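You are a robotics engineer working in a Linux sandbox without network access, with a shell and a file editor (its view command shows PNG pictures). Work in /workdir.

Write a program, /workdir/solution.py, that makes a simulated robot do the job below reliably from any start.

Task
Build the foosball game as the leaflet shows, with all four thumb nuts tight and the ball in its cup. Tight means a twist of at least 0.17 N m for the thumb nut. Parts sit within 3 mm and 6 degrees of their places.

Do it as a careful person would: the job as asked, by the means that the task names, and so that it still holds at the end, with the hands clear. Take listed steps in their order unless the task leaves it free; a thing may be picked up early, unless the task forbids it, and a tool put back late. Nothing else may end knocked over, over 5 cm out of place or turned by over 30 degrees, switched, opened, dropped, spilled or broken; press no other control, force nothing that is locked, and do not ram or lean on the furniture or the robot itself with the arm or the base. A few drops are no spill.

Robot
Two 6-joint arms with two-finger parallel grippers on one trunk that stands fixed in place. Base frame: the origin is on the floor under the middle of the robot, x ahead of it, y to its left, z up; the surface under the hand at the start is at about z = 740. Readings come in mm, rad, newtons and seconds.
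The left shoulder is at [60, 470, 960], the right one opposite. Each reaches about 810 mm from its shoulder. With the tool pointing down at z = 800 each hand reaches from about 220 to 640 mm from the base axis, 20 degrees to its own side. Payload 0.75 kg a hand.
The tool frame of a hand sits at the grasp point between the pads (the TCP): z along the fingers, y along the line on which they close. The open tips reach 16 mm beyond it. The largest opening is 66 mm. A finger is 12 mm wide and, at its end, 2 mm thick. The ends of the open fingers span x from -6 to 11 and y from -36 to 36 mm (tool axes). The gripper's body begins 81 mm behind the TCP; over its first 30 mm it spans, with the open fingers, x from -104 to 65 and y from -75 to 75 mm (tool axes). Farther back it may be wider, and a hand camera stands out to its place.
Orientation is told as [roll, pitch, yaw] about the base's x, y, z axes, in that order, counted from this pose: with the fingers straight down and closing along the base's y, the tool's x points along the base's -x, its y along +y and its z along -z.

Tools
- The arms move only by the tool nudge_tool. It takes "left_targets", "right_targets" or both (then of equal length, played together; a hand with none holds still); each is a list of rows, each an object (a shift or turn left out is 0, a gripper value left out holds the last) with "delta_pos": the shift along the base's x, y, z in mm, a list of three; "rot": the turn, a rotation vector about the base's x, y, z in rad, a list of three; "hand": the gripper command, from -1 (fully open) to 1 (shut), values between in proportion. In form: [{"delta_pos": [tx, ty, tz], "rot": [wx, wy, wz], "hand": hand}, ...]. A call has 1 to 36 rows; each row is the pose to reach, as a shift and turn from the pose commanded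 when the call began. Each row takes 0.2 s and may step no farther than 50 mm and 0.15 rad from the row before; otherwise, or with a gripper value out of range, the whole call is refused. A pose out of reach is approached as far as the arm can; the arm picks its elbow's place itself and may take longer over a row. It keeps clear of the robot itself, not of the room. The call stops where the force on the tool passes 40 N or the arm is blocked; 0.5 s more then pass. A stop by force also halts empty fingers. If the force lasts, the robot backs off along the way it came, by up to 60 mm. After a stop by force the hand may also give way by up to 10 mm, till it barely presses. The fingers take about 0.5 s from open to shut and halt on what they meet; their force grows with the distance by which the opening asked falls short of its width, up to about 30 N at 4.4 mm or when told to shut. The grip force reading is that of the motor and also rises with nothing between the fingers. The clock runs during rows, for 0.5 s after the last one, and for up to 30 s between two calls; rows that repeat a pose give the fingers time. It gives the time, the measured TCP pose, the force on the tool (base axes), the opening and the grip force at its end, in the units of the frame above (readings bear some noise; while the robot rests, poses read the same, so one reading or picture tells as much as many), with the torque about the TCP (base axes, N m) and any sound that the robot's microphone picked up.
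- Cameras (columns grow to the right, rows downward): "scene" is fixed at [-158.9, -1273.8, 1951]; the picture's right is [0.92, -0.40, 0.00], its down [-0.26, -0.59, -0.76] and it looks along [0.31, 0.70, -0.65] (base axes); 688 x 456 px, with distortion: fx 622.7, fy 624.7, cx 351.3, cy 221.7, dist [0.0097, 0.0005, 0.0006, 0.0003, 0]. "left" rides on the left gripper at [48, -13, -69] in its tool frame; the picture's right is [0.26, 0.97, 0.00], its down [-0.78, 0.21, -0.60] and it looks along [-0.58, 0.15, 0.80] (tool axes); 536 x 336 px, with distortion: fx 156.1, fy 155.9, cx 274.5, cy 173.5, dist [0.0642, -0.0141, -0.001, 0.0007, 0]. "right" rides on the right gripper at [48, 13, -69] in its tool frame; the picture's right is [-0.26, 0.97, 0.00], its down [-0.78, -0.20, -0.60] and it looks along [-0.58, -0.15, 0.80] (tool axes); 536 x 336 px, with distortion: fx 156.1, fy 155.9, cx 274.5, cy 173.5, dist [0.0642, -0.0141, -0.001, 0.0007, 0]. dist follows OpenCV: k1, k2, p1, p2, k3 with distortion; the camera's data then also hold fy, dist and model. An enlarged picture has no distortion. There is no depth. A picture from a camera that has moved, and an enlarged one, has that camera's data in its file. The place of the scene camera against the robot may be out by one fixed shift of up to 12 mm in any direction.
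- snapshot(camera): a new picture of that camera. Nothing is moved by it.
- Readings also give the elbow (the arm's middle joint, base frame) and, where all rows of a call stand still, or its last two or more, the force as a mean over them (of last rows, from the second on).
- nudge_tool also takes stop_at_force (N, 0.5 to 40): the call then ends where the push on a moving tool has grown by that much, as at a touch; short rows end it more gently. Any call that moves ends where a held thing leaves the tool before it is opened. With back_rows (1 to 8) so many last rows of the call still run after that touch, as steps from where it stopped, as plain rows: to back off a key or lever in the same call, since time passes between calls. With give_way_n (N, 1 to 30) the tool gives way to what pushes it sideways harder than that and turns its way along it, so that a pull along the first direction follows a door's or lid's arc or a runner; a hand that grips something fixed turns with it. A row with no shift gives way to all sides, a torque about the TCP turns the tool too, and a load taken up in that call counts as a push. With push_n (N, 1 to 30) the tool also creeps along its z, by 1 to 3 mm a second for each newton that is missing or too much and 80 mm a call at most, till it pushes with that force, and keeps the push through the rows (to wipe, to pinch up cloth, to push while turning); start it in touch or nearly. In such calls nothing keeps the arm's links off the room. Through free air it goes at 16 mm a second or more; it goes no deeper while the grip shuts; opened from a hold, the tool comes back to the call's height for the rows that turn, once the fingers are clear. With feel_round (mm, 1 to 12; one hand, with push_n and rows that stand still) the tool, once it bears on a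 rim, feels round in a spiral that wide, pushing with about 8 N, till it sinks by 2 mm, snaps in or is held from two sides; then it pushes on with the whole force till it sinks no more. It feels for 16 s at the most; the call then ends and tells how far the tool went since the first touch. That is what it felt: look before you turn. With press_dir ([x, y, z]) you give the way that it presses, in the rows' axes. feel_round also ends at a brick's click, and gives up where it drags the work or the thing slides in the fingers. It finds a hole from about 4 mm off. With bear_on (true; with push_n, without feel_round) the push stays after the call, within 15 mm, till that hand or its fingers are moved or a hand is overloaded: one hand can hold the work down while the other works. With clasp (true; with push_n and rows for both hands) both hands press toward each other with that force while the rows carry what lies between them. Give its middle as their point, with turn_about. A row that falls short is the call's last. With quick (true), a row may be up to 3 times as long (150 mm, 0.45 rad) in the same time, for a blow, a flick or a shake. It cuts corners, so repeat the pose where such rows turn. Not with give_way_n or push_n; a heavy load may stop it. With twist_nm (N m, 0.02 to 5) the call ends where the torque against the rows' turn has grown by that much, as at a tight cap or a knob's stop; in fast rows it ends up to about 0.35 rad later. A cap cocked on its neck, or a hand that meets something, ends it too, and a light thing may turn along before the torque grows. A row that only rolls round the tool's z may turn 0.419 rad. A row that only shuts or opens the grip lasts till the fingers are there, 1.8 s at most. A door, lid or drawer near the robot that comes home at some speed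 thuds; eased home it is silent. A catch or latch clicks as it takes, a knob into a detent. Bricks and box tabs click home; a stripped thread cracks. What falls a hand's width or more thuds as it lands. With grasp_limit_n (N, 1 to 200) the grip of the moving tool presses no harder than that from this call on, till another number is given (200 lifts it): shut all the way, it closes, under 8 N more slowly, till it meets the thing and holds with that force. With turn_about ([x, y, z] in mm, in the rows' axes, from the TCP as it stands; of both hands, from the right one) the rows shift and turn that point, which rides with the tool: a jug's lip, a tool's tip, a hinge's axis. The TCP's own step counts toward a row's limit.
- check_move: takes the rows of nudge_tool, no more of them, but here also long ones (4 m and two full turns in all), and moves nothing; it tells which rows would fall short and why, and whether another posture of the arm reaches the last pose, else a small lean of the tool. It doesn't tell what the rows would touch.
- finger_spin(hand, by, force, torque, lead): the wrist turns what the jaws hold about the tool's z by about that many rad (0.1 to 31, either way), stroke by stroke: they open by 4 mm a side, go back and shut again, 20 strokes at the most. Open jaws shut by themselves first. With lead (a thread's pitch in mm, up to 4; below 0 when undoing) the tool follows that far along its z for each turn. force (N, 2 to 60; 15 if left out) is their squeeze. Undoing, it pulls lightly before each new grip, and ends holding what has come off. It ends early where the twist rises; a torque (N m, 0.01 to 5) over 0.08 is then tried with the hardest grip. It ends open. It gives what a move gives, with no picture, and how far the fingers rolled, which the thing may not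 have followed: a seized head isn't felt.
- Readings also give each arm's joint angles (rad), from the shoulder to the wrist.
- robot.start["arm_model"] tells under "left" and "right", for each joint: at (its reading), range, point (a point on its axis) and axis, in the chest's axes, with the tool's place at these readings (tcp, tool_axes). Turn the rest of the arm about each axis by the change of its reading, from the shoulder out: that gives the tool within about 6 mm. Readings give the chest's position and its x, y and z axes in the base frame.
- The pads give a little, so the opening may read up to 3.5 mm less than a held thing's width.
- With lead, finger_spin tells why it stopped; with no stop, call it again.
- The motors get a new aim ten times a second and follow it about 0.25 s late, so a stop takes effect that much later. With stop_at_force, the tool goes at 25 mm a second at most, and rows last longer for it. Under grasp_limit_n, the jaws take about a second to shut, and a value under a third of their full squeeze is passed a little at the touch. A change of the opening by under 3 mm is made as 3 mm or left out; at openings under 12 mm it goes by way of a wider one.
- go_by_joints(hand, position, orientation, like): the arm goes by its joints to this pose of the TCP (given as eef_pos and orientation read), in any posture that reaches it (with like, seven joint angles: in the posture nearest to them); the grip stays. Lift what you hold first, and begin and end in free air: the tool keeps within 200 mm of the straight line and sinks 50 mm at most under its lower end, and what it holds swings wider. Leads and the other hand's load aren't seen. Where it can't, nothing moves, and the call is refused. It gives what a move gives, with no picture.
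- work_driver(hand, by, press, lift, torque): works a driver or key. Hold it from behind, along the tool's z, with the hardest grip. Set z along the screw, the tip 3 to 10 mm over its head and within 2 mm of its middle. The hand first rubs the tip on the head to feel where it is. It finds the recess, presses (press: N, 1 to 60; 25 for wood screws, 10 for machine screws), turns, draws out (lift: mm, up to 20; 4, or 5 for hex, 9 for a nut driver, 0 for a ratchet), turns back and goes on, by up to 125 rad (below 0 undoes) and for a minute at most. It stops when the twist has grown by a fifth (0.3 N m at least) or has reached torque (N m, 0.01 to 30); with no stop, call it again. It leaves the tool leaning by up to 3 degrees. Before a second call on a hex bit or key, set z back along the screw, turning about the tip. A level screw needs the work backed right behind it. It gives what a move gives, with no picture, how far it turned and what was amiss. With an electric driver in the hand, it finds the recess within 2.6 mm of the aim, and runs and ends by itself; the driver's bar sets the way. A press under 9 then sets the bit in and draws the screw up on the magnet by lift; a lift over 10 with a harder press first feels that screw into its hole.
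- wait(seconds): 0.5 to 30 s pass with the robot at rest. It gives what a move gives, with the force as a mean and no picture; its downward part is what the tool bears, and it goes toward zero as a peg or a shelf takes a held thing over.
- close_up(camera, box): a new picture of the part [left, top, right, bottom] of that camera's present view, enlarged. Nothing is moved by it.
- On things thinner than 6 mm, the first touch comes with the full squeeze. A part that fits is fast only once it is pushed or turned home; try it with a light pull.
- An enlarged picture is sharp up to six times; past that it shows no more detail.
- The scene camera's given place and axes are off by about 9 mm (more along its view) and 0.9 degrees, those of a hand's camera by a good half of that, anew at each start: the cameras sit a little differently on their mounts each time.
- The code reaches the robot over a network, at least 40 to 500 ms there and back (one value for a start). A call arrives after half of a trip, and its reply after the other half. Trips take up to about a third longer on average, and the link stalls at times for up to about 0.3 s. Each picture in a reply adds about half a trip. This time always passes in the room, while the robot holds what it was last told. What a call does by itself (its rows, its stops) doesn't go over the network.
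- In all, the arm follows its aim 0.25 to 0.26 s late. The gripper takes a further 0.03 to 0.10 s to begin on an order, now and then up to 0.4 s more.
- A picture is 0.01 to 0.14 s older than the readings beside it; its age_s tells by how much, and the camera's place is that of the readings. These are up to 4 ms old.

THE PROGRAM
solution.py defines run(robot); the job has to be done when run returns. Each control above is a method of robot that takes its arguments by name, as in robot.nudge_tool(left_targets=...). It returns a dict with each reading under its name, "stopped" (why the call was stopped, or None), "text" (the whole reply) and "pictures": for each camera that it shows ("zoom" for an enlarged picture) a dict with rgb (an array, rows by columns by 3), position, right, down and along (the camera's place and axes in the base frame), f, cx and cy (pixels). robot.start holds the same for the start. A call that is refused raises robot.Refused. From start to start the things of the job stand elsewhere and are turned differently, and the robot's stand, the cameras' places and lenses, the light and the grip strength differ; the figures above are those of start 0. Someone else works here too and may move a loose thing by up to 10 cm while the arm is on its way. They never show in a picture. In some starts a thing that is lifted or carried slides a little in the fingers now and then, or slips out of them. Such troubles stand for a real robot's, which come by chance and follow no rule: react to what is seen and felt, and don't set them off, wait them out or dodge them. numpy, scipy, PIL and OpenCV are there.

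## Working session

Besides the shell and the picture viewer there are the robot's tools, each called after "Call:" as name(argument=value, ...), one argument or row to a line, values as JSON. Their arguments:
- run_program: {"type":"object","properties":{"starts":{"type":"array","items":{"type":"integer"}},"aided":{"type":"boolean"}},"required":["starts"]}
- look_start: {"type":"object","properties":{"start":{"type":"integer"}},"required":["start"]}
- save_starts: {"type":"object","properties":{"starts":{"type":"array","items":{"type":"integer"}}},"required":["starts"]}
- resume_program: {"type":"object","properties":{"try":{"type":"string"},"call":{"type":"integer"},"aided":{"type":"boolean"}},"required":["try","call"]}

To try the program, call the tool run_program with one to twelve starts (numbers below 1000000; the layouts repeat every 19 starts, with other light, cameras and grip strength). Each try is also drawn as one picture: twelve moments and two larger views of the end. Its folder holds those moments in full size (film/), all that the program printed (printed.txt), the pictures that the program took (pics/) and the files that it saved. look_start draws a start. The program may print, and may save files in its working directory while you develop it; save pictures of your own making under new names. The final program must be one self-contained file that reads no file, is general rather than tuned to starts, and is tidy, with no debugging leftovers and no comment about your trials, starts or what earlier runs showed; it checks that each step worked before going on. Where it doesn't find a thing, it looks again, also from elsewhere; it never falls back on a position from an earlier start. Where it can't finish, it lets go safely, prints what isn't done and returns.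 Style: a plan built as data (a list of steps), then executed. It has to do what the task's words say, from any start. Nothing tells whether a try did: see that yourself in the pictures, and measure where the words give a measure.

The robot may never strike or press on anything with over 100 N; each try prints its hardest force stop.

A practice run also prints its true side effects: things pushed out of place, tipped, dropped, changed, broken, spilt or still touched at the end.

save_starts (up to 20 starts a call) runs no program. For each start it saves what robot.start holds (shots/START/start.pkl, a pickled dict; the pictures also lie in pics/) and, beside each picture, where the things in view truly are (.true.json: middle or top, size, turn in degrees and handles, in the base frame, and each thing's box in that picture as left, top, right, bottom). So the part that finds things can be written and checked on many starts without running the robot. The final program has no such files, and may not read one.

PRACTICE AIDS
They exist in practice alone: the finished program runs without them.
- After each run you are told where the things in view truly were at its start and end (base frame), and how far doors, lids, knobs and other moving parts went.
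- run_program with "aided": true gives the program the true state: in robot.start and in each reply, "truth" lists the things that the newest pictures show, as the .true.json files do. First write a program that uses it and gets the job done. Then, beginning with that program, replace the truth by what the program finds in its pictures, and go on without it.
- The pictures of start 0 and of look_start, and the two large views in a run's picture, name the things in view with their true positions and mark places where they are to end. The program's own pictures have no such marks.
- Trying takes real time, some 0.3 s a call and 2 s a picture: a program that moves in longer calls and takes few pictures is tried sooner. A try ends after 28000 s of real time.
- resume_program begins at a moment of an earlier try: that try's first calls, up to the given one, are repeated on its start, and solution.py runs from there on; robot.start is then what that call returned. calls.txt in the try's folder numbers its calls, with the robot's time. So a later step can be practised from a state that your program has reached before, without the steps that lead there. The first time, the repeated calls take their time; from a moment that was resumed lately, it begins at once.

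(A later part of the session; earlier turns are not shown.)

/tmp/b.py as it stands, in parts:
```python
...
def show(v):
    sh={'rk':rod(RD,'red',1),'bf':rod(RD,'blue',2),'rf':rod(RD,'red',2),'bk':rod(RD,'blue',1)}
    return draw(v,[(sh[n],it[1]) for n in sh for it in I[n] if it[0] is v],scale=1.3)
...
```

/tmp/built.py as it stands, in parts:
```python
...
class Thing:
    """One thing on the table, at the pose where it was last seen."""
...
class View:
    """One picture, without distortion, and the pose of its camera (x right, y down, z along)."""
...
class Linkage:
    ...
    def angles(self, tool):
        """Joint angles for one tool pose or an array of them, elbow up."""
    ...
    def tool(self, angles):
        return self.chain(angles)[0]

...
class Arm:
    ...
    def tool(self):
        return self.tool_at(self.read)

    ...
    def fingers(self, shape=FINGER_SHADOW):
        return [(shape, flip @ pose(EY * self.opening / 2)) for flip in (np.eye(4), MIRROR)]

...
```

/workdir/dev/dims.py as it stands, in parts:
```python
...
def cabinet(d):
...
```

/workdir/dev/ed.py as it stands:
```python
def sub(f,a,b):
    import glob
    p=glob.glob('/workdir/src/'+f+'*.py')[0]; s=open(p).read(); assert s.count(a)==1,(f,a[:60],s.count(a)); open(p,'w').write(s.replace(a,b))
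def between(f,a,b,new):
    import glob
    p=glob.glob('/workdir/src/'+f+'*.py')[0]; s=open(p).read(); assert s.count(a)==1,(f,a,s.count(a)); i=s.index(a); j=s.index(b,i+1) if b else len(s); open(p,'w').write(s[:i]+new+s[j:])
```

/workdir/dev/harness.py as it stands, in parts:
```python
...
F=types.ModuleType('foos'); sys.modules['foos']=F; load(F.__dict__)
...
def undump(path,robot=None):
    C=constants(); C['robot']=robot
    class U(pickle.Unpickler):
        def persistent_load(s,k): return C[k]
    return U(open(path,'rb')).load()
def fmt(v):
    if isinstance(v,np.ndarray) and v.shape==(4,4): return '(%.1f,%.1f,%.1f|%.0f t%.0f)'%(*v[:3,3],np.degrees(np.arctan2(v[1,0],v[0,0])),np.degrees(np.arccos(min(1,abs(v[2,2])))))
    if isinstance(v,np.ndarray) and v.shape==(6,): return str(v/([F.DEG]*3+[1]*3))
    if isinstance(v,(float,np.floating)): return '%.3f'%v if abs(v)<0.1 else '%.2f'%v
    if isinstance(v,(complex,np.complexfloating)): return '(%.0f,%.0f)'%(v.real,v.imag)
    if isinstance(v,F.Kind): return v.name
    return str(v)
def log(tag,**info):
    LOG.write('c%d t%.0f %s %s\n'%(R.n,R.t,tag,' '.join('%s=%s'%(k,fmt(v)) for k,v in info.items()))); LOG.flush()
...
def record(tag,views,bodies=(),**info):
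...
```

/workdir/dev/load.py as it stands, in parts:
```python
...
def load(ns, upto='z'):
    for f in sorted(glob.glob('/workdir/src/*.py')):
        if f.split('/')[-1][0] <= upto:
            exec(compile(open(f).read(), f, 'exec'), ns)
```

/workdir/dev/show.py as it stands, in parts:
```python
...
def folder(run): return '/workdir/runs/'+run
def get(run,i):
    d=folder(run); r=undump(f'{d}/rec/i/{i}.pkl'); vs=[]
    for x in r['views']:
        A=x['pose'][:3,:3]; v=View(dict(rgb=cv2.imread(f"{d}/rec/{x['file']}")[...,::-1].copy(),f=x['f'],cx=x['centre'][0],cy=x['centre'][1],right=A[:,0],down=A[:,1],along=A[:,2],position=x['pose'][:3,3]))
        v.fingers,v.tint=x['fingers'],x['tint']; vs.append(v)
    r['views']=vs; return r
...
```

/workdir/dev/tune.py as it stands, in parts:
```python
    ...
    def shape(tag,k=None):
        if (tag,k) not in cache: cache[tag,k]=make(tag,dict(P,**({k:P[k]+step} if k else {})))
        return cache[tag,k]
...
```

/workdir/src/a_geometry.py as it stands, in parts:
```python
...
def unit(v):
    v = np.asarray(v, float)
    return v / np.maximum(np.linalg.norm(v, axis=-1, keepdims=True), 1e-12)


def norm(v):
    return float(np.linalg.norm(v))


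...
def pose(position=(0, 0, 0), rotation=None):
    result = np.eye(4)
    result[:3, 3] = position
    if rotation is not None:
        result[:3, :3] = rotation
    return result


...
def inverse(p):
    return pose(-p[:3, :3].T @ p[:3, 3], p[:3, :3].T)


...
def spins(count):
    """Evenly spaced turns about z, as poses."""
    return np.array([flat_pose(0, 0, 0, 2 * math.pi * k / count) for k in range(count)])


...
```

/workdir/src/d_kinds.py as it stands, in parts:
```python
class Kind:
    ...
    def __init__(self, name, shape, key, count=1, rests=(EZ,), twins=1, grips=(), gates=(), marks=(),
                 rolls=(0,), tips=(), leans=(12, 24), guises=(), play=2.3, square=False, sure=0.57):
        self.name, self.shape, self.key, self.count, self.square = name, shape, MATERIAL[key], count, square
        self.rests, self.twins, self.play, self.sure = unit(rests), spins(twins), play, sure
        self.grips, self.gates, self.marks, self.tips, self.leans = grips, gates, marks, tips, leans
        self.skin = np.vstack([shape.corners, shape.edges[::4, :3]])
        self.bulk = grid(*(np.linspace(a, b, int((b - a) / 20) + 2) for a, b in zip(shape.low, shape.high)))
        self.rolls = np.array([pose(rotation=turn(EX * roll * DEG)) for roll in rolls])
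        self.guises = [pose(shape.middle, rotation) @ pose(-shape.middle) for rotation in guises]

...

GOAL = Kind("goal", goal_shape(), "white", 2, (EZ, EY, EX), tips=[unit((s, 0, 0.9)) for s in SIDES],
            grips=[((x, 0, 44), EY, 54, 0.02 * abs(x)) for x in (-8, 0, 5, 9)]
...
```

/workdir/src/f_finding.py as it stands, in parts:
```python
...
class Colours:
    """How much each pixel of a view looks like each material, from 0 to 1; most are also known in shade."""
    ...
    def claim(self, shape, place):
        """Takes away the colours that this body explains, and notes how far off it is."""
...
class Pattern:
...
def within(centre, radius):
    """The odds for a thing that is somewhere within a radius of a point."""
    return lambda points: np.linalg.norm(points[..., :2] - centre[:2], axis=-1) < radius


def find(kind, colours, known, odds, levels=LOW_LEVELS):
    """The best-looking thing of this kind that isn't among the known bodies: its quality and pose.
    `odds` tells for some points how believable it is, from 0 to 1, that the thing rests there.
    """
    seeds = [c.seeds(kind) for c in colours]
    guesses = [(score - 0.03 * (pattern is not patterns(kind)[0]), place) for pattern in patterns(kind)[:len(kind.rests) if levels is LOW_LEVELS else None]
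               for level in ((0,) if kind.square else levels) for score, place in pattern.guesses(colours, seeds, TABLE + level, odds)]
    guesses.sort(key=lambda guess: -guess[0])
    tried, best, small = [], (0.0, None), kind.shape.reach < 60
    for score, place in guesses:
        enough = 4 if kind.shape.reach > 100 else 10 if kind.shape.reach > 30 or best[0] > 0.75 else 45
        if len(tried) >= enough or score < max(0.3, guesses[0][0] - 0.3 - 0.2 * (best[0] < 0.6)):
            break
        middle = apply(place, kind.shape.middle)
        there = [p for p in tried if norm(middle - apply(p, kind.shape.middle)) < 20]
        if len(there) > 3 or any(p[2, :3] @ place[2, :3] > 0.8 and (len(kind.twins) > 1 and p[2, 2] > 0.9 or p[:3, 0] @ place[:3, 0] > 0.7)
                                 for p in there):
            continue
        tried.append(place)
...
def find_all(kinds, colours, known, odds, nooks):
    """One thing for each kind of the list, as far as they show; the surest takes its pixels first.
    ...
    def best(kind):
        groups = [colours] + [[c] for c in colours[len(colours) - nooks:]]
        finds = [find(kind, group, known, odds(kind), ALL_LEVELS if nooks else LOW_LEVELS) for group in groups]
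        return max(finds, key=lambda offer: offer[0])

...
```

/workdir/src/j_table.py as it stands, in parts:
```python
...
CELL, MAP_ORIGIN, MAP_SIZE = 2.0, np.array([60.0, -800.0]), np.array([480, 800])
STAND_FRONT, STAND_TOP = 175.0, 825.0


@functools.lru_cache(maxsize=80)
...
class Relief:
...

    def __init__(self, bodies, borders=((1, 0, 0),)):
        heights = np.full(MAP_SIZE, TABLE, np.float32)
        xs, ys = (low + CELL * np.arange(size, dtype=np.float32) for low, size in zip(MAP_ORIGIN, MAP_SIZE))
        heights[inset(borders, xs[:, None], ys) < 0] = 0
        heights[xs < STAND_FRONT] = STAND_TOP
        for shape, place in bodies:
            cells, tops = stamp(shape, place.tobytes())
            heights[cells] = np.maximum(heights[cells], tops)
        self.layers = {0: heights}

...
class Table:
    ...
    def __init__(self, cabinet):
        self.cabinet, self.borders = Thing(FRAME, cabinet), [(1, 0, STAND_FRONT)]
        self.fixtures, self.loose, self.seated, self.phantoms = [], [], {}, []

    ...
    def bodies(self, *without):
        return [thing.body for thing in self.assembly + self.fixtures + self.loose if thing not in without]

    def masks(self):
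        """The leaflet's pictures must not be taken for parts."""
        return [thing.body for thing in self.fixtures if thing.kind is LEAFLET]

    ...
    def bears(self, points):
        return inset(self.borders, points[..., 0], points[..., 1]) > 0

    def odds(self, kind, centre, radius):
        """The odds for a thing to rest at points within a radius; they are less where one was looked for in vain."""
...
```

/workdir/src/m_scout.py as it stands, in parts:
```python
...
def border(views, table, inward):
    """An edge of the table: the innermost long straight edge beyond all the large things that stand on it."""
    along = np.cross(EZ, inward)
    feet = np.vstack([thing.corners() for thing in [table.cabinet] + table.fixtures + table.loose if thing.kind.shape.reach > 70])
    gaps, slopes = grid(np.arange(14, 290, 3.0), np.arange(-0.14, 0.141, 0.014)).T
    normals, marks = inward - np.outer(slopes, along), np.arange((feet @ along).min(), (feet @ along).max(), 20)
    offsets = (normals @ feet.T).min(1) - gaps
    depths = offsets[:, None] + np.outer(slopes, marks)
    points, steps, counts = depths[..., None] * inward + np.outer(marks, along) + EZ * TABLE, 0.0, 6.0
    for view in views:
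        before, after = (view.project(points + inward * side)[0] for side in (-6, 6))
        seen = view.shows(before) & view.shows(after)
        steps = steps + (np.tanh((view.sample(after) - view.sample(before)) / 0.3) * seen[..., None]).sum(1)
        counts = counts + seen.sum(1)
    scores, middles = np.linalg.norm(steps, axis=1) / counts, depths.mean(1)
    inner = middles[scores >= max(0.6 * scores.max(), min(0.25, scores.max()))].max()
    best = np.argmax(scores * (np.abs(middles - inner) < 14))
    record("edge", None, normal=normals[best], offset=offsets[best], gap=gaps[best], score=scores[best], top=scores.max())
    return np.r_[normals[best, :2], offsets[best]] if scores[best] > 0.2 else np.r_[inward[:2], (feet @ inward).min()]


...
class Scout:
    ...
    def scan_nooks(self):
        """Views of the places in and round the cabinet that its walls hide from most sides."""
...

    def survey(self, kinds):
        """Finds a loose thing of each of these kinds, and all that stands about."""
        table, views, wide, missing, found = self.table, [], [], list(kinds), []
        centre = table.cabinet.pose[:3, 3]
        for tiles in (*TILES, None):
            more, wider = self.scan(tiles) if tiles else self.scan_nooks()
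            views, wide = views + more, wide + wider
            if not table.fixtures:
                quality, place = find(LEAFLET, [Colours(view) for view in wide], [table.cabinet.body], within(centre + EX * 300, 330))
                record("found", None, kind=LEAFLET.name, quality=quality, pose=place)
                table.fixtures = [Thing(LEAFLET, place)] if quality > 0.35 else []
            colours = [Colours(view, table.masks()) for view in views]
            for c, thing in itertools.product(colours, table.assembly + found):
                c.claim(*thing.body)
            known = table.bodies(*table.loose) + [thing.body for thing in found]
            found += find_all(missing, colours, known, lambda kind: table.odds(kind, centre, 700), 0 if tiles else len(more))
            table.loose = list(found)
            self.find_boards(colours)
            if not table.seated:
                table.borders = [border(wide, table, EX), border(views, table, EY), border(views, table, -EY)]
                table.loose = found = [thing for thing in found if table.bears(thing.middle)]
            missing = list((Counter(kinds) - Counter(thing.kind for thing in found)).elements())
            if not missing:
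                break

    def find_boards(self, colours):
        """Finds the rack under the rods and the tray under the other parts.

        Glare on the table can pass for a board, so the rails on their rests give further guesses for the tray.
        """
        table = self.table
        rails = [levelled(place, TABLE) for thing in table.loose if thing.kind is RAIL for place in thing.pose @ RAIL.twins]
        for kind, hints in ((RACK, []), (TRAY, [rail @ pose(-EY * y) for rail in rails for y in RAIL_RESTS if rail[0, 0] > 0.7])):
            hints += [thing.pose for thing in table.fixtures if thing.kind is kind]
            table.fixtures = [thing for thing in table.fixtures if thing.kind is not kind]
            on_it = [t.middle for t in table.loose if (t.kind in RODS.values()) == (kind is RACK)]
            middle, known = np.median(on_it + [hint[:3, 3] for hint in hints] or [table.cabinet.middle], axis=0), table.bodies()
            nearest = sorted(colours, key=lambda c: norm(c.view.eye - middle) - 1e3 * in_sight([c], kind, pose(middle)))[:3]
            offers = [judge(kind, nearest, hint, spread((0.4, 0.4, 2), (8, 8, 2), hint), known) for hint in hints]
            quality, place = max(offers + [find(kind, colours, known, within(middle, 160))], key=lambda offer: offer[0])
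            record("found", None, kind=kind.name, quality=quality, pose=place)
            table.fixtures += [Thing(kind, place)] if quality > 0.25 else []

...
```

```bash
cd /workdir; cat src/h_arm.py
```

```text
# ---------------------------------------------------------------- an arm with its camera

OPEN = 66.0
MIRROR = np.diag([1.0, -1.0, 1.0, 1.0])
DEAD_BAND = np.array([0.12, 0.15, 0.13, 0.17, 0.22, 0.16]) * DEG
DROOP, DRAG = 1.5 * DEG, 0.9 * DEG
ROW_SHIFT, ROW_TURN, CALL_ROWS = 48.0, 0.145, 36
DIP, BASE_GIVE = 7.0, 14.0
WORKING_POSTURE = np.array([0.0, -0.5, 1.0, 0.0, 1.1, 0.0])
ERROR_SIZES = np.r_[[0.3 * DEG] * 3, [1.5] * 3, [2 * DEG] * 6, [1.0 * DEG] * 3, [0.8 * DEG] * 3, [6.0, 6.0, 9.0]]


class Trouble(Exception):
    """Something did not go as planned; the step may be tried again."""


class Arm:
    """Moves one hand in true coordinates.

    The readings are off by `errors`: a twist of the base, six joint offsets, the give of
    three joints under weight, and a twist of the camera on its mount.
    """

    def __init__(self, robot, side):
        self.robot, self.side, self.sign = robot, side, 1 if side == "left" else -1
        self.link = Linkage(robot.start["arm_model"][side], robot.start["chest position"])
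        self.lens = {key: value for key, value in robot.start["pictures"][side].items() if key != "rgb"}
        self.blank = View(robot.start["pictures"][side])
        self.errors, self.error_doubt = np.zeros(len(ERROR_SIZES)), np.diag(ERROR_SIZES ** 2)
        self.slack, self.bias, self.tint = np.zeros(6), np.zeros(6), np.zeros(3)
        self.note(robot.start)
        self.aim = self.halt()
        self.given_mount = inverse(self.link.tool(self.read)) @ self.blank.pose

    def note(self, reply):
        side = self.side
        tool = pose(reply[f"{side}_eef_pos"], Rotation.from_euler("xyz", reply[f"{side}_orientation"]).as_matrix() @ DOWN)
        self.read = self.link.angles(tool) + self.slack
        self.opening, self.reply, self.just_read = float(reply[f"{side}_opening"]), reply, True
        return reply

    # From readings to true poses and back.

    @property
    def base(self):
        shoulder = pose(self.link.shoulder)
        return moved(shoulder, self.errors[:6]) @ inverse(shoulder)

    @property
    def mount(self):
        return moved(self.given_mount, self.errors[15:])

    def offsets(self, read):
        give = np.zeros(6)
        give[[1, 2, 4]] = self.errors[12:15] * self.link.sag(read)[[1, 2, 4]]
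        return self.errors[6:12] + give

    def tool_at(self, read):
        return self.base @ self.link.tool(read + self.offsets(read))

    @property
    def tool(self):
        return self.tool_at(self.read)

    def reading_for(self, tool):
        angles = self.link.angles(inverse(self.base) @ tool)
        return angles - self.offsets(angles - self.errors[6:12])

    def levers(self, read, point):
        """The twist that each error gives to something at this point that rides on the camera."""
        tool, axes, points = self.link.chain(read + self.offsets(read))
        base, tool = self.base, self.base @ tool

        def hinges(directions, through):
            return np.vstack([directions.T, np.cross(directions, point - through).T])

        def slides(directions):
            return np.vstack([np.zeros((3, 3)), directions.T])

        joints = hinges(axes @ base[:3, :3].T, apply(base, points))
        return np.hstack([hinges(np.eye(3), self.link.shoulder), slides(np.eye(3)), joints,
                          (joints * self.link.sag(read))[:, [1, 2, 4]],
                          hinges(tool[:3, :3].T, (tool @ self.mount)[:3, 3]), slides(tool[:3, :3].T)])

    def doubt(self, point):
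        """How far off something at this point may appear in the camera."""
        levers = self.levers(self.read, point)
        return levers @ self.error_doubt @ levers.T + spread(0.3, 1.2, about=self.tool[:3, 3] - point)

    # Pictures.

    def fingers(self, shape=FINGER_SHADOW):
        return [(shape, flip @ pose(EY * self.opening / 2)) for flip in (np.eye(4), MIRROR)]

    def look(self, points=None):
        """A view from the hand's camera, enlarged on these points."""
        if points is None:
            picture = self.robot.snapshot(camera=self.side)["pictures"][self.side]
        else:
            picture = self.robot.close_up(camera=self.side, box=self.frame(points))["pictures"]["zoom"]
        view = View(picture)
        read = self.link.angles(view.pose @ inverse(self.given_mount))
        if self.just_read:
            self.slack = self.slack + read - self.read
        self.read, self.just_read = read, False
        view.read, view.pose, view.tint = read, self.tool @ self.mount, self.tint
        view.fingers = [(shape, inverse(self.mount) @ place) for shape, place in self.fingers()]
        return view

    def frame(self, points):
        """The box of the camera's picture that holds these points."""
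        size = self.blank.size
        local = apply(inverse(self.tool @ self.mount), points)
        flat = np.clip(local[:, :2] / np.maximum(local[:, 2:], 15), -1.8, 1.8)
        squares = np.minimum((flat ** 2).sum(1, keepdims=True), 3)
        k1, k2 = np.asarray(self.lens.get("dist", (0, 0)))[:2]
        pixels = np.clip(flat * (1 + k1 * squares + k2 * squares ** 2) * self.blank.f + self.blank.centre, 0, size)
        low, high = pixels.min(0), pixels.max(0)
        half = size / 2 * np.clip(((high - low + 8) / size).max(), 1 / 6, 0.98)
        middle = np.clip((low + high) / 2, half, size - half)
        return [float(v) for v in (*(middle - half), *(middle + half))]

    # Moves.

    def lead(self, read, way):
        """How far the command has to run ahead of joints that move this way."""
        sag = self.link.sag(read)
        return way * (DEAD_BAND + DRAG * np.abs(sag)) - DROOP * sag + self.bias

    def halt(self):
        """What the robot commands at the start and after a stop: the pose it is in, with its weight made up for."""
        return self.read - DROOP * self.link.sag(self.read)

    def learn(self, miss):
        self.bias = np.clip(self.bias - miss, -3 * DEG, 3 * DEG)

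    def follow(self, path, opening=None, free=True, **options):
        """Leads the joints through these readings. In free air, what they miss corrects later commands."""
        track = np.vstack([self.read, path])
        ways = np.clip((track[1:] - track[np.maximum(np.arange(len(path)) - 2, 0)]) / (0.04 * DEG), -1, 1)
        self.command([read + self.lead(read, way) for read, way in zip(path, ways)], opening, **options)
        if free:
            self.learn(np.where(np.abs(ways[-1]) == 1, 0.4, 0) * (self.read - path[-1]))

    def rows(self, before, after):
        """Aims from one to another, in steps that are short enough for a row each."""
        step = difference(self.link.tool(after), self.link.tool(before))
        count = math.ceil(max(norm(step[:3]) / ROW_TURN, norm(step[3:]) / ROW_SHIFT))
        if count <= 1:
            return [after]
        marks = np.linspace(before, after, count + 1)
        return [row for pair in zip(marks, marks[1:]) for row in self.rows(*pair)]

    def nudge(self, targets, **options):
        try:
            return self.note(self.robot.nudge_tool(**{f"{self.side}_targets": targets}, **options))
        except self.robot.Refused as refusal:
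            raise Trouble(f"a move of the {self.side} arm was refused: {refusal}") from refusal

    def command(self, aims, opening=None, **options):
        rows = [row for pair in zip([self.aim] + aims, aims) for row in self.rows(*pair)]
        for first in range(0, len(rows), CALL_ROWS):
            chunk, origin = rows[first:first + CALL_ROWS], self.link.tool(self.aim)
            steps = [difference(self.link.tool(aim), origin) for aim in chunk]
            targets = [{"delta_pos": step[3:].tolist(), "rot": step[:3].tolist()} for step in steps]
            if opening is not None:
                targets[0]["hand"] = float(np.clip(1 - 2 * opening / OPEN, -1, 1))
            reply = self.nudge(targets, **options)
            self.aim = chunk[-1].copy()
            if reply["stopped"]:
                self.aim = self.halt()
                raise Trouble(f"the {self.side} arm was stopped: {reply['stopped']}")

    def line(self, start, end, step=40.0):
        """Readings along a straight line between two tool poses."""
        twist = difference(end, start)
        count = int(max(norm(twist[3:]) / step, norm(twist[:3]) / min(0.13, step * 0.01))) + 1
        return [self.reading_for(moved(start, twist * (k + 1) / count)) for k in range(count)]

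    def arc(self, start, end):
        """Readings along the way on which all joints turn evenly between two tool poses."""
        a, b = self.reading_for(start), self.reading_for(end)
        marks = [self.link.tool(a + (b - a) * share) for share in np.linspace(0, 1, 9)]
        steps = np.array([difference(p, q) for p, q in zip(marks[1:], marks)])
        count = int(8 * max(np.linalg.norm(steps[:, :3], axis=1).max() / 0.135,
                            np.linalg.norm(steps[:, 3:], axis=1).max() / 42)) + 1
        return [a + (b - a) * (k + 1) / count for k in range(count)]

    def glide(self, tool, step=40.0, **options):
        self.follow(self.line(self.tool, tool, step), **options)

    def grip(self, opening, **options):
        self.command([self.aim], opening, **options)

    def sweep(self, tool, **options):
        self.follow(self.arc(self.tool, tool), **options)

    def relax(self):
        """Takes the strain out of the joints, so that the hand won't spring when it lets go."""
        self.command([self.read + self.lead(self.read, 0)])

    def slope(self, tool, way):
        """How the readings change for each mm that the hand goes this way from a pose."""
        return (self.reading_for(tool) - self.reading_for(shifted(tool, -5 * way))) / 5

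    def dip(self, tool, way=-EZ):
        """Backs off and comes to a pose along `way`, with every joint from the same side each time.

        Friction then repeats itself, so what one dip misses corrects the next.
        """
        if norm(tool[:3, 3] - self.tool[:3, 3]) > 40 or turns_from(tool, self.tool) > 20 * DEG:
            raise Trouble(f"the {self.side} hand is not near its aim")
        goal, slope = self.reading_for(tool), self.slope(tool, way)
        side = np.where(slope > -0.01 * DEG, 1.0, -1.0)
        slant = side * np.maximum(np.abs(slope), 0.045 * DEG)
        back = DIP + (self.tool[:3, 3] - tool[:3, 3]) @ way
        stages = [(read, -side * (np.abs(slope) > 0.01 * DEG))
                  for read in self.line(self.tool, shifted(self.tool, -way * back), 8) * int(back > 0)]
        stages += [(goal - slant * DIP, -side)] * 2 + [(goal - slant * left, side) for left in (4.5, 2.5, 0.9, 0)]
        self.command([read + self.lead(read, ways) for read, ways in stages])
        record("dipped", None, miss=difference(self.tool, tool), joints=(self.read - goal) / DEG * [DEG, DEG, DEG, 1, 1, 1], side=side.astype(int).tolist(), bias=self.bias / DEG * [DEG, DEG, DEG, 1, 1, 1])
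        miss = norm(self.tool[:3, 3] - tool[:3, 3])
        self.learn(np.interp(miss, (1.5, 4, 7, 20), (0.4, 0.75, 0.75, 0.25)) * (self.read - goal))

    def sink(self, depth, way=-EZ, step=1.7):
        """Goes on after a dip, or with a negative depth comes back, without looking at the readings."""
        origin = self.link.tool(self.aim)
        way = way @ self.base[:3, :3]
        depths = np.linspace(0, depth, math.ceil(abs(depth) / step) + 1)[1:]
        self.command([self.link.angles(shifted(origin, way * d)) for d in depths])

    def haul(self, tool):
        """Drags something along a line in short stages; each makes up for part of what the joints gave before."""
        path = self.line(self.tool, tool, 9)
        strain = np.zeros(6)
        strain[0] = BASE_GIVE * (path[-1] - self.read)[0] / max(norm((tool - self.tool)[:3, 3]), 5)
        for count, read in enumerate(path + [path[-1]] * 3):
            aim = read + self.lead(read, np.clip((read - self.read) / (0.4 * DEG), -1, 1)) + strain
            self.command([(self.aim + aim) / 2, aim])
            record("hauled", None, miss=difference(self.tool, self.tool_at(read)), strain=strain / DEG * [DEG, DEG, DEG, 1, 1, 1], opening=self.opening)
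            strain += 0.45 * (read - self.read)
            if count >= len(path) - 1 and norm((tool - self.tool)[:3, 3]) < 5:
                break

    def roll(self, angle, step, sink=0.0, **options):
        """Turns the wrist alone, in rows of `step`, while the hand sinks a little."""
        origin, count, targets = self.link.tool(self.aim), math.ceil(abs(angle) / step), []
        for share in np.arange(1, count + 1) / count:
            end = shifted(origin @ flat_pose(0, 0, 0, angle * share), -EZ * sink * share)
            change = difference(end, origin)
            targets.append({"delta_pos": change[3:].tolist(), "rot": change[:3].tolist()})
        reply = self.nudge(targets, **options)
        self.aim = self.halt() if reply["stopped"] else self.link.angles(end)
        return reply

    # Reach.

    def room(self, tools):
        """How well one pose or an array of them can be reached, roughly in mm to spare."""
        return self.link.room(self.link.angles(inverse(self.base) @ tools) - self.offsets(WORKING_POSTURE))

    def within_reach(self, tool, pull=0.0):
        """The pose, drawn toward the shoulder by `pull` and as much more as its reach needs."""
        inward = unit((self.link.shoulder - self.link.wrist(tool)) * [1, 1, 0])
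        while norm(self.link.wrist(shifted(tool, inward * pull)) - self.link.shoulder) > self.link.longest and pull < 400:
            pull += 2
        return shifted(tool, inward * pull)
```

```bash
cd /workdir; cat dev/ed.py; python3 - <<'E'
exec(open('/workdir/dev/ed.py').read())
between('m_','    def survey(self, kinds):','    def find_boards(self, colours):','''    def survey(self, kinds):
        """Finds a loose thing of each of these kinds, and all that stands about.

        The large things come first: they tell where the table ends, and so where small ones can be.
        """
        table, views, wide, centre = self.table, [], [], self.table.cabinet.pose[:3, 3]
        table.loose = []
        for tiles in (*TILES, None):
            more, wider = self.scan(tiles) if tiles else self.scan_nooks()
            views, wide = views + more, wide + wider
            if not table.fixtures:
                quality, place = find(LEAFLET, [Colours(view) for view in wide], [table.cabinet.body], within(centre + EX * 300, 330))
                record("found", None, kind=LEAFLET.name, quality=quality, pose=place)
                table.fixtures = [Thing(LEAFLET, place)] if quality > 0.35 else []
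            colours = [Colours(view, table.masks()) for view in views]
            for c, thing in itertools.product(colours, table.assembly + table.loose):
                c.claim(*thing.body)
            for large in (True, False):
                if large and not table.seated:
                    table.borders = NO_BORDERS
                missing = Counter(kinds) - Counter(thing.kind for thing in table.loose)
                table.loose += find_all([kind for kind in missing.elements() if kind.large == large], colours, table.bodies(),
                                        lambda kind: table.odds(kind, centre, 700), 0 if tiles else len(more))
                self.find_boards(colours)
                if not table.seated:
                    table.borders = [border(wide, table, EX), border(views, table, EY), border(views, table, -EY)]
                    table.loose = [thing for thing in table.loose if table.bears(thing.middle)]
            if len(table.loose) == len(kinds):
                break

''')
sub('m_','if thing.kind.shape.reach > 70])','if thing.kind.large])')
sub('j_','self.cabinet, self.borders = Thing(FRAME, cabinet), [(1, 0, STAND_FRONT)]','self.cabinet, self.borders = Thing(FRAME, cabinet), NO_BORDERS')
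sub('j_','STAND_FRONT, STAND_TOP = 175.0, 825.0\n','STAND_FRONT, STAND_TOP = 175.0, 825.0\nNO_BORDERS = ((1, 0, STAND_FRONT),)\n')
sub('j_','borders=((1, 0, 0),)):','borders=NO_BORDERS):')
sub('d_','self.rests, self.twins, self.play, self.sure = unit(rests), spins(twins), play, sure','self.rests, self.twins, self.play, self.sure, self.large = unit(rests), spins(twins), play, sure, shape.reach > 100')
sub('f_','enough = 4 if kind.shape.reach > 100 else 10 if kind.shape.reach > 30 or best[0] > 0.75 else 45','enough = 4 if kind.large else 10 if best[0] > 0.75 else 45')
sub('d_','tips=[unit((s, 0, 0.9)) for s in SIDES],','tips=[unit((s, 0, 0.9)) for s in SIDES], sure=0.7,')
E
cat > dev/t_first.py <<'E'
"""t_first.py RUNS [expr]: first pass of the survey on recorded tiles, against the layout's truth"""
import sys; A=sys.argv[1:]; sys.argv=['x']; exec(open('/workdir/dev/show.py').read().split("if __name__")[0])
import re,json
if len(A)>1: exec(A[1],F.__dict__)
Q={}
def rec(tag,v,**k):
    if tag=='found': Q[k['pose'].tobytes() if k['pose'] is not None else 0]=k['quality']
F.record=rec
class Enough(Exception): pass
for d in sorted(sum((glob.glob('/workdir/runs/%s*'%p) for p in A[0].split(',')),[])):
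    run=d.split('/')[-1]
    L=open(folder(run)+'/log.txt').read().split('CHECKPOINT')[0]; cks=[int(x.split('ck')[-1][:-4]) for x in glob.glob(folder(run)+'/ck*')]
    ids=re.findall(r'c(\d+) t\d+ #(\d+) tile',L)[:8]
    if not ids or not cks: continue
    b=undump(folder(run)+'/ck%d.pkl'%min(cks)); T=b.table; T.phantoms=[]; T.borders=NO_BORDERS; T.fixtures=T.fixtures[:1]
    TT=json.load(open(glob.glob('/workdir/shots/%d/pics/*scene.true.json'%(int(run[9:])%19))[0])); TT=TT['things'] if isinstance(TT,dict) else TT
    views=[get(run,int(i))['views'][0] for c,i in ids]; wide=[]
    for (c,i),v in zip(ids,views):
        for f in glob.glob('%s/pics/%03d_[lr]*.json'%(d,int(c)+1)):
            p=json.load(open(f)); p['rgb']=cv2.imread(f[:-4]+'png')[...,::-1].copy()
            w=View(p); arm=b.arms['right' in f.split('/')[-1]]
            arm.read=arm.link.angles(w.pose@inverse(arm.given_mount)); w.pose=arm.tool@arm.mount; w.tint=arm.tint; w.fingers=v.fingers; wide.append(w)
    def scan(tiles):
        if tiles is not TILES[0]: raise Enough
        return views,wide
    b.scan=scan; kinds=[s.kind for s in PLAN]; t0=time.time(); out=[]
    try: b.survey(list(kinds))
    except Enough: pass
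    for t in T.loose:
        kinds.remove(t.kind); name={'rail':'side rail','ball':'yellow ball'}.get(t.kind.name,t.kind.name)
        dd=min([norm((np.array(x['centre'])-t.middle)[:2]) for x in TT if x['name']==name] or [999])
        if dd>22: out.append('!%s %.2f %s'%(t.kind.name,Q[t.pose.tobytes()],fmt(t.pose)))
    print(run[:3],'%2d'%(int(run[9:])%19),len(wide),'goals',' '.join('%.2f'%(Q[t.pose.tobytes()]) for t in T.loose if t.kind is GOAL),'nuts',' '.join('%.2f'%(Q[t.pose.tobytes()]) for t in T.loose if t.kind is NUT),'miss',[k.name for k in kinds],' '.join(out),[int(x[2]) for x in T.borders],'%.0fs'%(time.time()-t0),flush=True)
E
(python3 dev/t_first.py 049 > /tmp/o1.txt 2>&1 &) ; timeout 570 python3 dev/t_first.py 048 > /tmp/o2.txt 2>&1; cat /tmp/o1.txt /tmp/o2.txt
```

```text
def sub(f,a,b):
    import glob
    p=glob.glob('/workdir/src/'+f+'*.py')[0]; s=open(p).read(); assert s.count(a)==1,(f,a[:60],s.count(a)); open(p,'w').write(s.replace(a,b))
def between(f,a,b,new):
    import glob
    p=glob.glob('/workdir/src/'+f+'*.py')[0]; s=open(p).read(); assert s.count(a)==1,(f,a,s.count(a)); i=s.index(a); j=s.index(b,i+1) if b else len(s); open(p,'w').write(s[:i]+new+s[j:])
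Traceback (most recent call last):
  File "/workdir/dev/t_first.py", line 27, in <module>
    try: b.survey(list(kinds))
         ~~~~~~~~^^^^^^^^^^^^^
  File "/workdir/src/m_scout.py", line 192, in survey
    table.borders = [border(wide, table, EX), border(views, table, EY), border(views, table, -EY)]
                     ~~~~~~^^^^^^^^^^^^^^^^^
  File "/workdir/src/m_scout.py", line 31, in border
    scores, middles = np.linalg.norm(steps, axis=1) / counts, depths.mean(1)
                      ~~~~~~~~~~~~~~^^^^^^^^^^^^^^^
numpy.exceptions.AxisError: axis 1 is out of bounds for array of dimension 0
048 14 1 goals 0.86 0.85 nuts 0.90 0.83 0.82 miss ['thumb nut']  [245, -555, -514] 32s
048 15 1 goals 0.95 0.91 nuts 0.83 0.78 0.77 0.78 miss []  [159, -507, -626] 37s
048 16 2 goals 0.91 0.88 nuts 0.91 0.90 0.85 0.84 miss []  [342, -458, -738] 33s
048 17 2 goals 0.87 0.82 nuts 0.81 0.81 0.77 0.76 miss []  [336, -496, -683] 36s
Traceback (most recent call last):
  File "/workdir/dev/t_first.py", line 27, in <module>
    try: b.survey(list(kinds))
         ~~~~~~~~^^^^^^^^^^^^^
  File "/workdir/src/m_scout.py", line 192, in survey
    table.borders = [border(wide, table, EX), border(views, table, EY), border(views, table, -EY)]
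                     ~~~~~~^^^^^^^^^^^^^^^^^
  File "/workdir/src/m_scout.py", line 31, in border
    scores, middles = np.linalg.norm(steps, axis=1) / counts, depths.mean(1)
                      ~~~~~~~~~~~~~~^^^^^^^^^^^^^^^
numpy.exceptions.AxisError: axis 1 is out of bounds for array of dimension 0
```

```bash
cd /workdir; grep 'tile' runs/049_start34/log.txt | head -8; ls runs/049_start34/pics | sed -n 30,80p | grep json | tr '\n' ' '; ls runs/049_start34/pics | wc -l; sed -n 36,56p runs/049_start34/calls.txt | cut -c1-100
```

```text
c42 t88 #17 tile 
c45 t92 #18 tile 
c48 t95 #19 tile 
c50 t99 #20 tile 
c53 t108 #21 tile 
c56 t112 #22 tile 
c59 t116 #23 tile 
c61 t123 #24 tile 
040_zoom.json 042_zoom.json 045_zoom.json 047_zoom.json 049_zoom.json 054_zoom.json 055_right.json 057_zoom.json 058_right.json 061_zoom.json 063_zoom.json 067_zoom.json 068_left.json 071_zoom.json 072_left.json 075_zoom.json 078_zoom.json 082_zoom.json 083_zoom.json 094_zoom.json 1000_zoom.json 1002_zoom.json 1004_zoom.json 100_zoom.json 1012_zoom.json 1014
36 78.6 s nudge_tool
37 79.0 s close_up
38 81.0 s nudge_tool
39 81.3 s close_up
40 82.8 s nudge_tool
41 88.0 s nudge_tool
42 88.3 s close_up
43 88.9 s snapshot
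44 91.5 s nudge_tool
45 91.8 s close_up
46 92.4 s snapshot
47 95.1 s nudge_tool
48 95.5 s close_up
49 98.8 s nudge_tool
50 99.2 s close_up
51 103.6 s nudge_tool
52 108.3 s nudge_tool
53 108.7 s close_up
54 109.2 s snapshot
55 112.5 s nudge_tool
56 112.8 s close_up
```

```bash
cd /workdir; python3 - <<'E'
exec(open('/workdir/dev/ed.py').read())
sub('m_','points, steps, counts = depths[..., None] * inward + np.outer(marks, along) + EZ * TABLE, 0.0, 6.0','points, steps, counts = depths[..., None] * inward + np.outer(marks, along) + EZ * TABLE, np.zeros((len(gaps), 3)), 6.0')
s=open('dev/t_first.py').read()
s=s.replace("""    for (c,i),v in zip(ids,views):
        for f in glob.glob('%s/pics/%03d_[lr]*.json'%(d,int(c)+1)):
""","""    for v in views[:1]:
        for f in sorted(glob.glob('%s/pics/0??_[lr]*.json'%d))[2:6]:
""").replace("w.fingers=v.fingers;","arm.opening=66.; w.fingers=[(s,inverse(arm.mount)@q) for s,q in arm.fingers()];")
open('dev/t_first.py','w').write(s)
E
(python3 dev/t_first.py 049 > /tmp/o1.txt 2>&1 &) ; timeout 570 python3 dev/t_first.py 048 > /tmp/o2.txt 2>&1; sleep 60; cat /tmp/o1.txt /tmp/o2.txt
```

```text
049 15 4 goals 0.97 0.94 nuts 0.83 0.84 0.82 0.79 miss []  [239, -519, -703] 40s
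049 16 4 goals 0.86 0.89 nuts 0.86 0.81 0.88 0.79 miss []  [341, -458, -747] 39s
049 17 4 goals 0.87 0.85 nuts 0.87 0.85 0.81 0.73 miss ['ball']  [339, -494, -684] 38s
049 18 4 goals 0.90 0.90 nuts 0.93 0.86 0.83 miss ['thumb nut']  [294, -613, -573] 45s
049  0 4 goals 0.93 0.90 nuts 0.83 0.79 0.78 0.74 miss []  [191, -616, -542] 36s
049  1 4 goals 0.87 0.83 nuts 0.83 0.83 0.79 miss ['thumb nut']  [239, -556, -613] 40s
049  2 4 goals 0.85 0.83 nuts 0.88 0.87 0.85 0.86 miss []  [193, -564, -631] 39s
049  3 4 goals 0.88 0.86 nuts 0.84 0.77 0.83 0.73 miss []  [247, -621, -459] 36s
049  5 4 goals 0.89 0.86 nuts 0.83 0.77 0.86 miss ['red forward rod', 'thumb nut']  [286, -506, -696] 41s
049  7 4 goals 0.93 0.90 nuts 0.92 0.91 0.91 0.80 miss ['red forward rod', 'blue forward rod']  [187, -600, -579] 38s
049  8 4 goals 0.89 0.87 nuts 0.85 0.84 0.75 0.88 miss []  [195, -655, -536] 31s
048 14 4 goals 0.86 0.85 nuts 0.90 0.83 0.82 miss ['thumb nut']  [245, -555, -514] 36s
048 15 4 goals 0.95 0.91 nuts 0.83 0.83 0.78 0.78 miss []  [239, -507, -626] 37s
048 16 4 goals 0.91 0.88 nuts 0.91 0.90 0.85 0.84 miss []  [342, -458, -738] 39s
048 17 4 goals 0.87 0.82 nuts 0.81 0.81 0.88 0.76 miss []  [341, -489, -683] 47s
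048 18 4 goals 0.89 0.88 nuts 0.86 0.85 0.85 miss ['thumb nut', 'red score bar']  [292, -613, -575] 43s
048  0 4 goals 0.93 0.89 nuts 0.89 0.85 0.79 0.71 miss []  [190, -613, -585] 41s
048  2 4 goals 0.85 0.84 nuts 0.85 0.80 0.76 0.86 miss []  [193, -557, -639] 38s
048  4 4 goals 0.93 0.88 nuts 0.82 0.83 0.78 0.77 miss []  [243, -606, -591] 34s
048  6 4 goals 0.91 0.84 nuts 0.89 0.83 0.89 0.80 miss []  [191, -551, -630] 34s
048  9 4 goals 0.90 0.87 nuts 0.86 0.90 0.84 miss ['thumb nut']  [341, -601, -483] 37s
```

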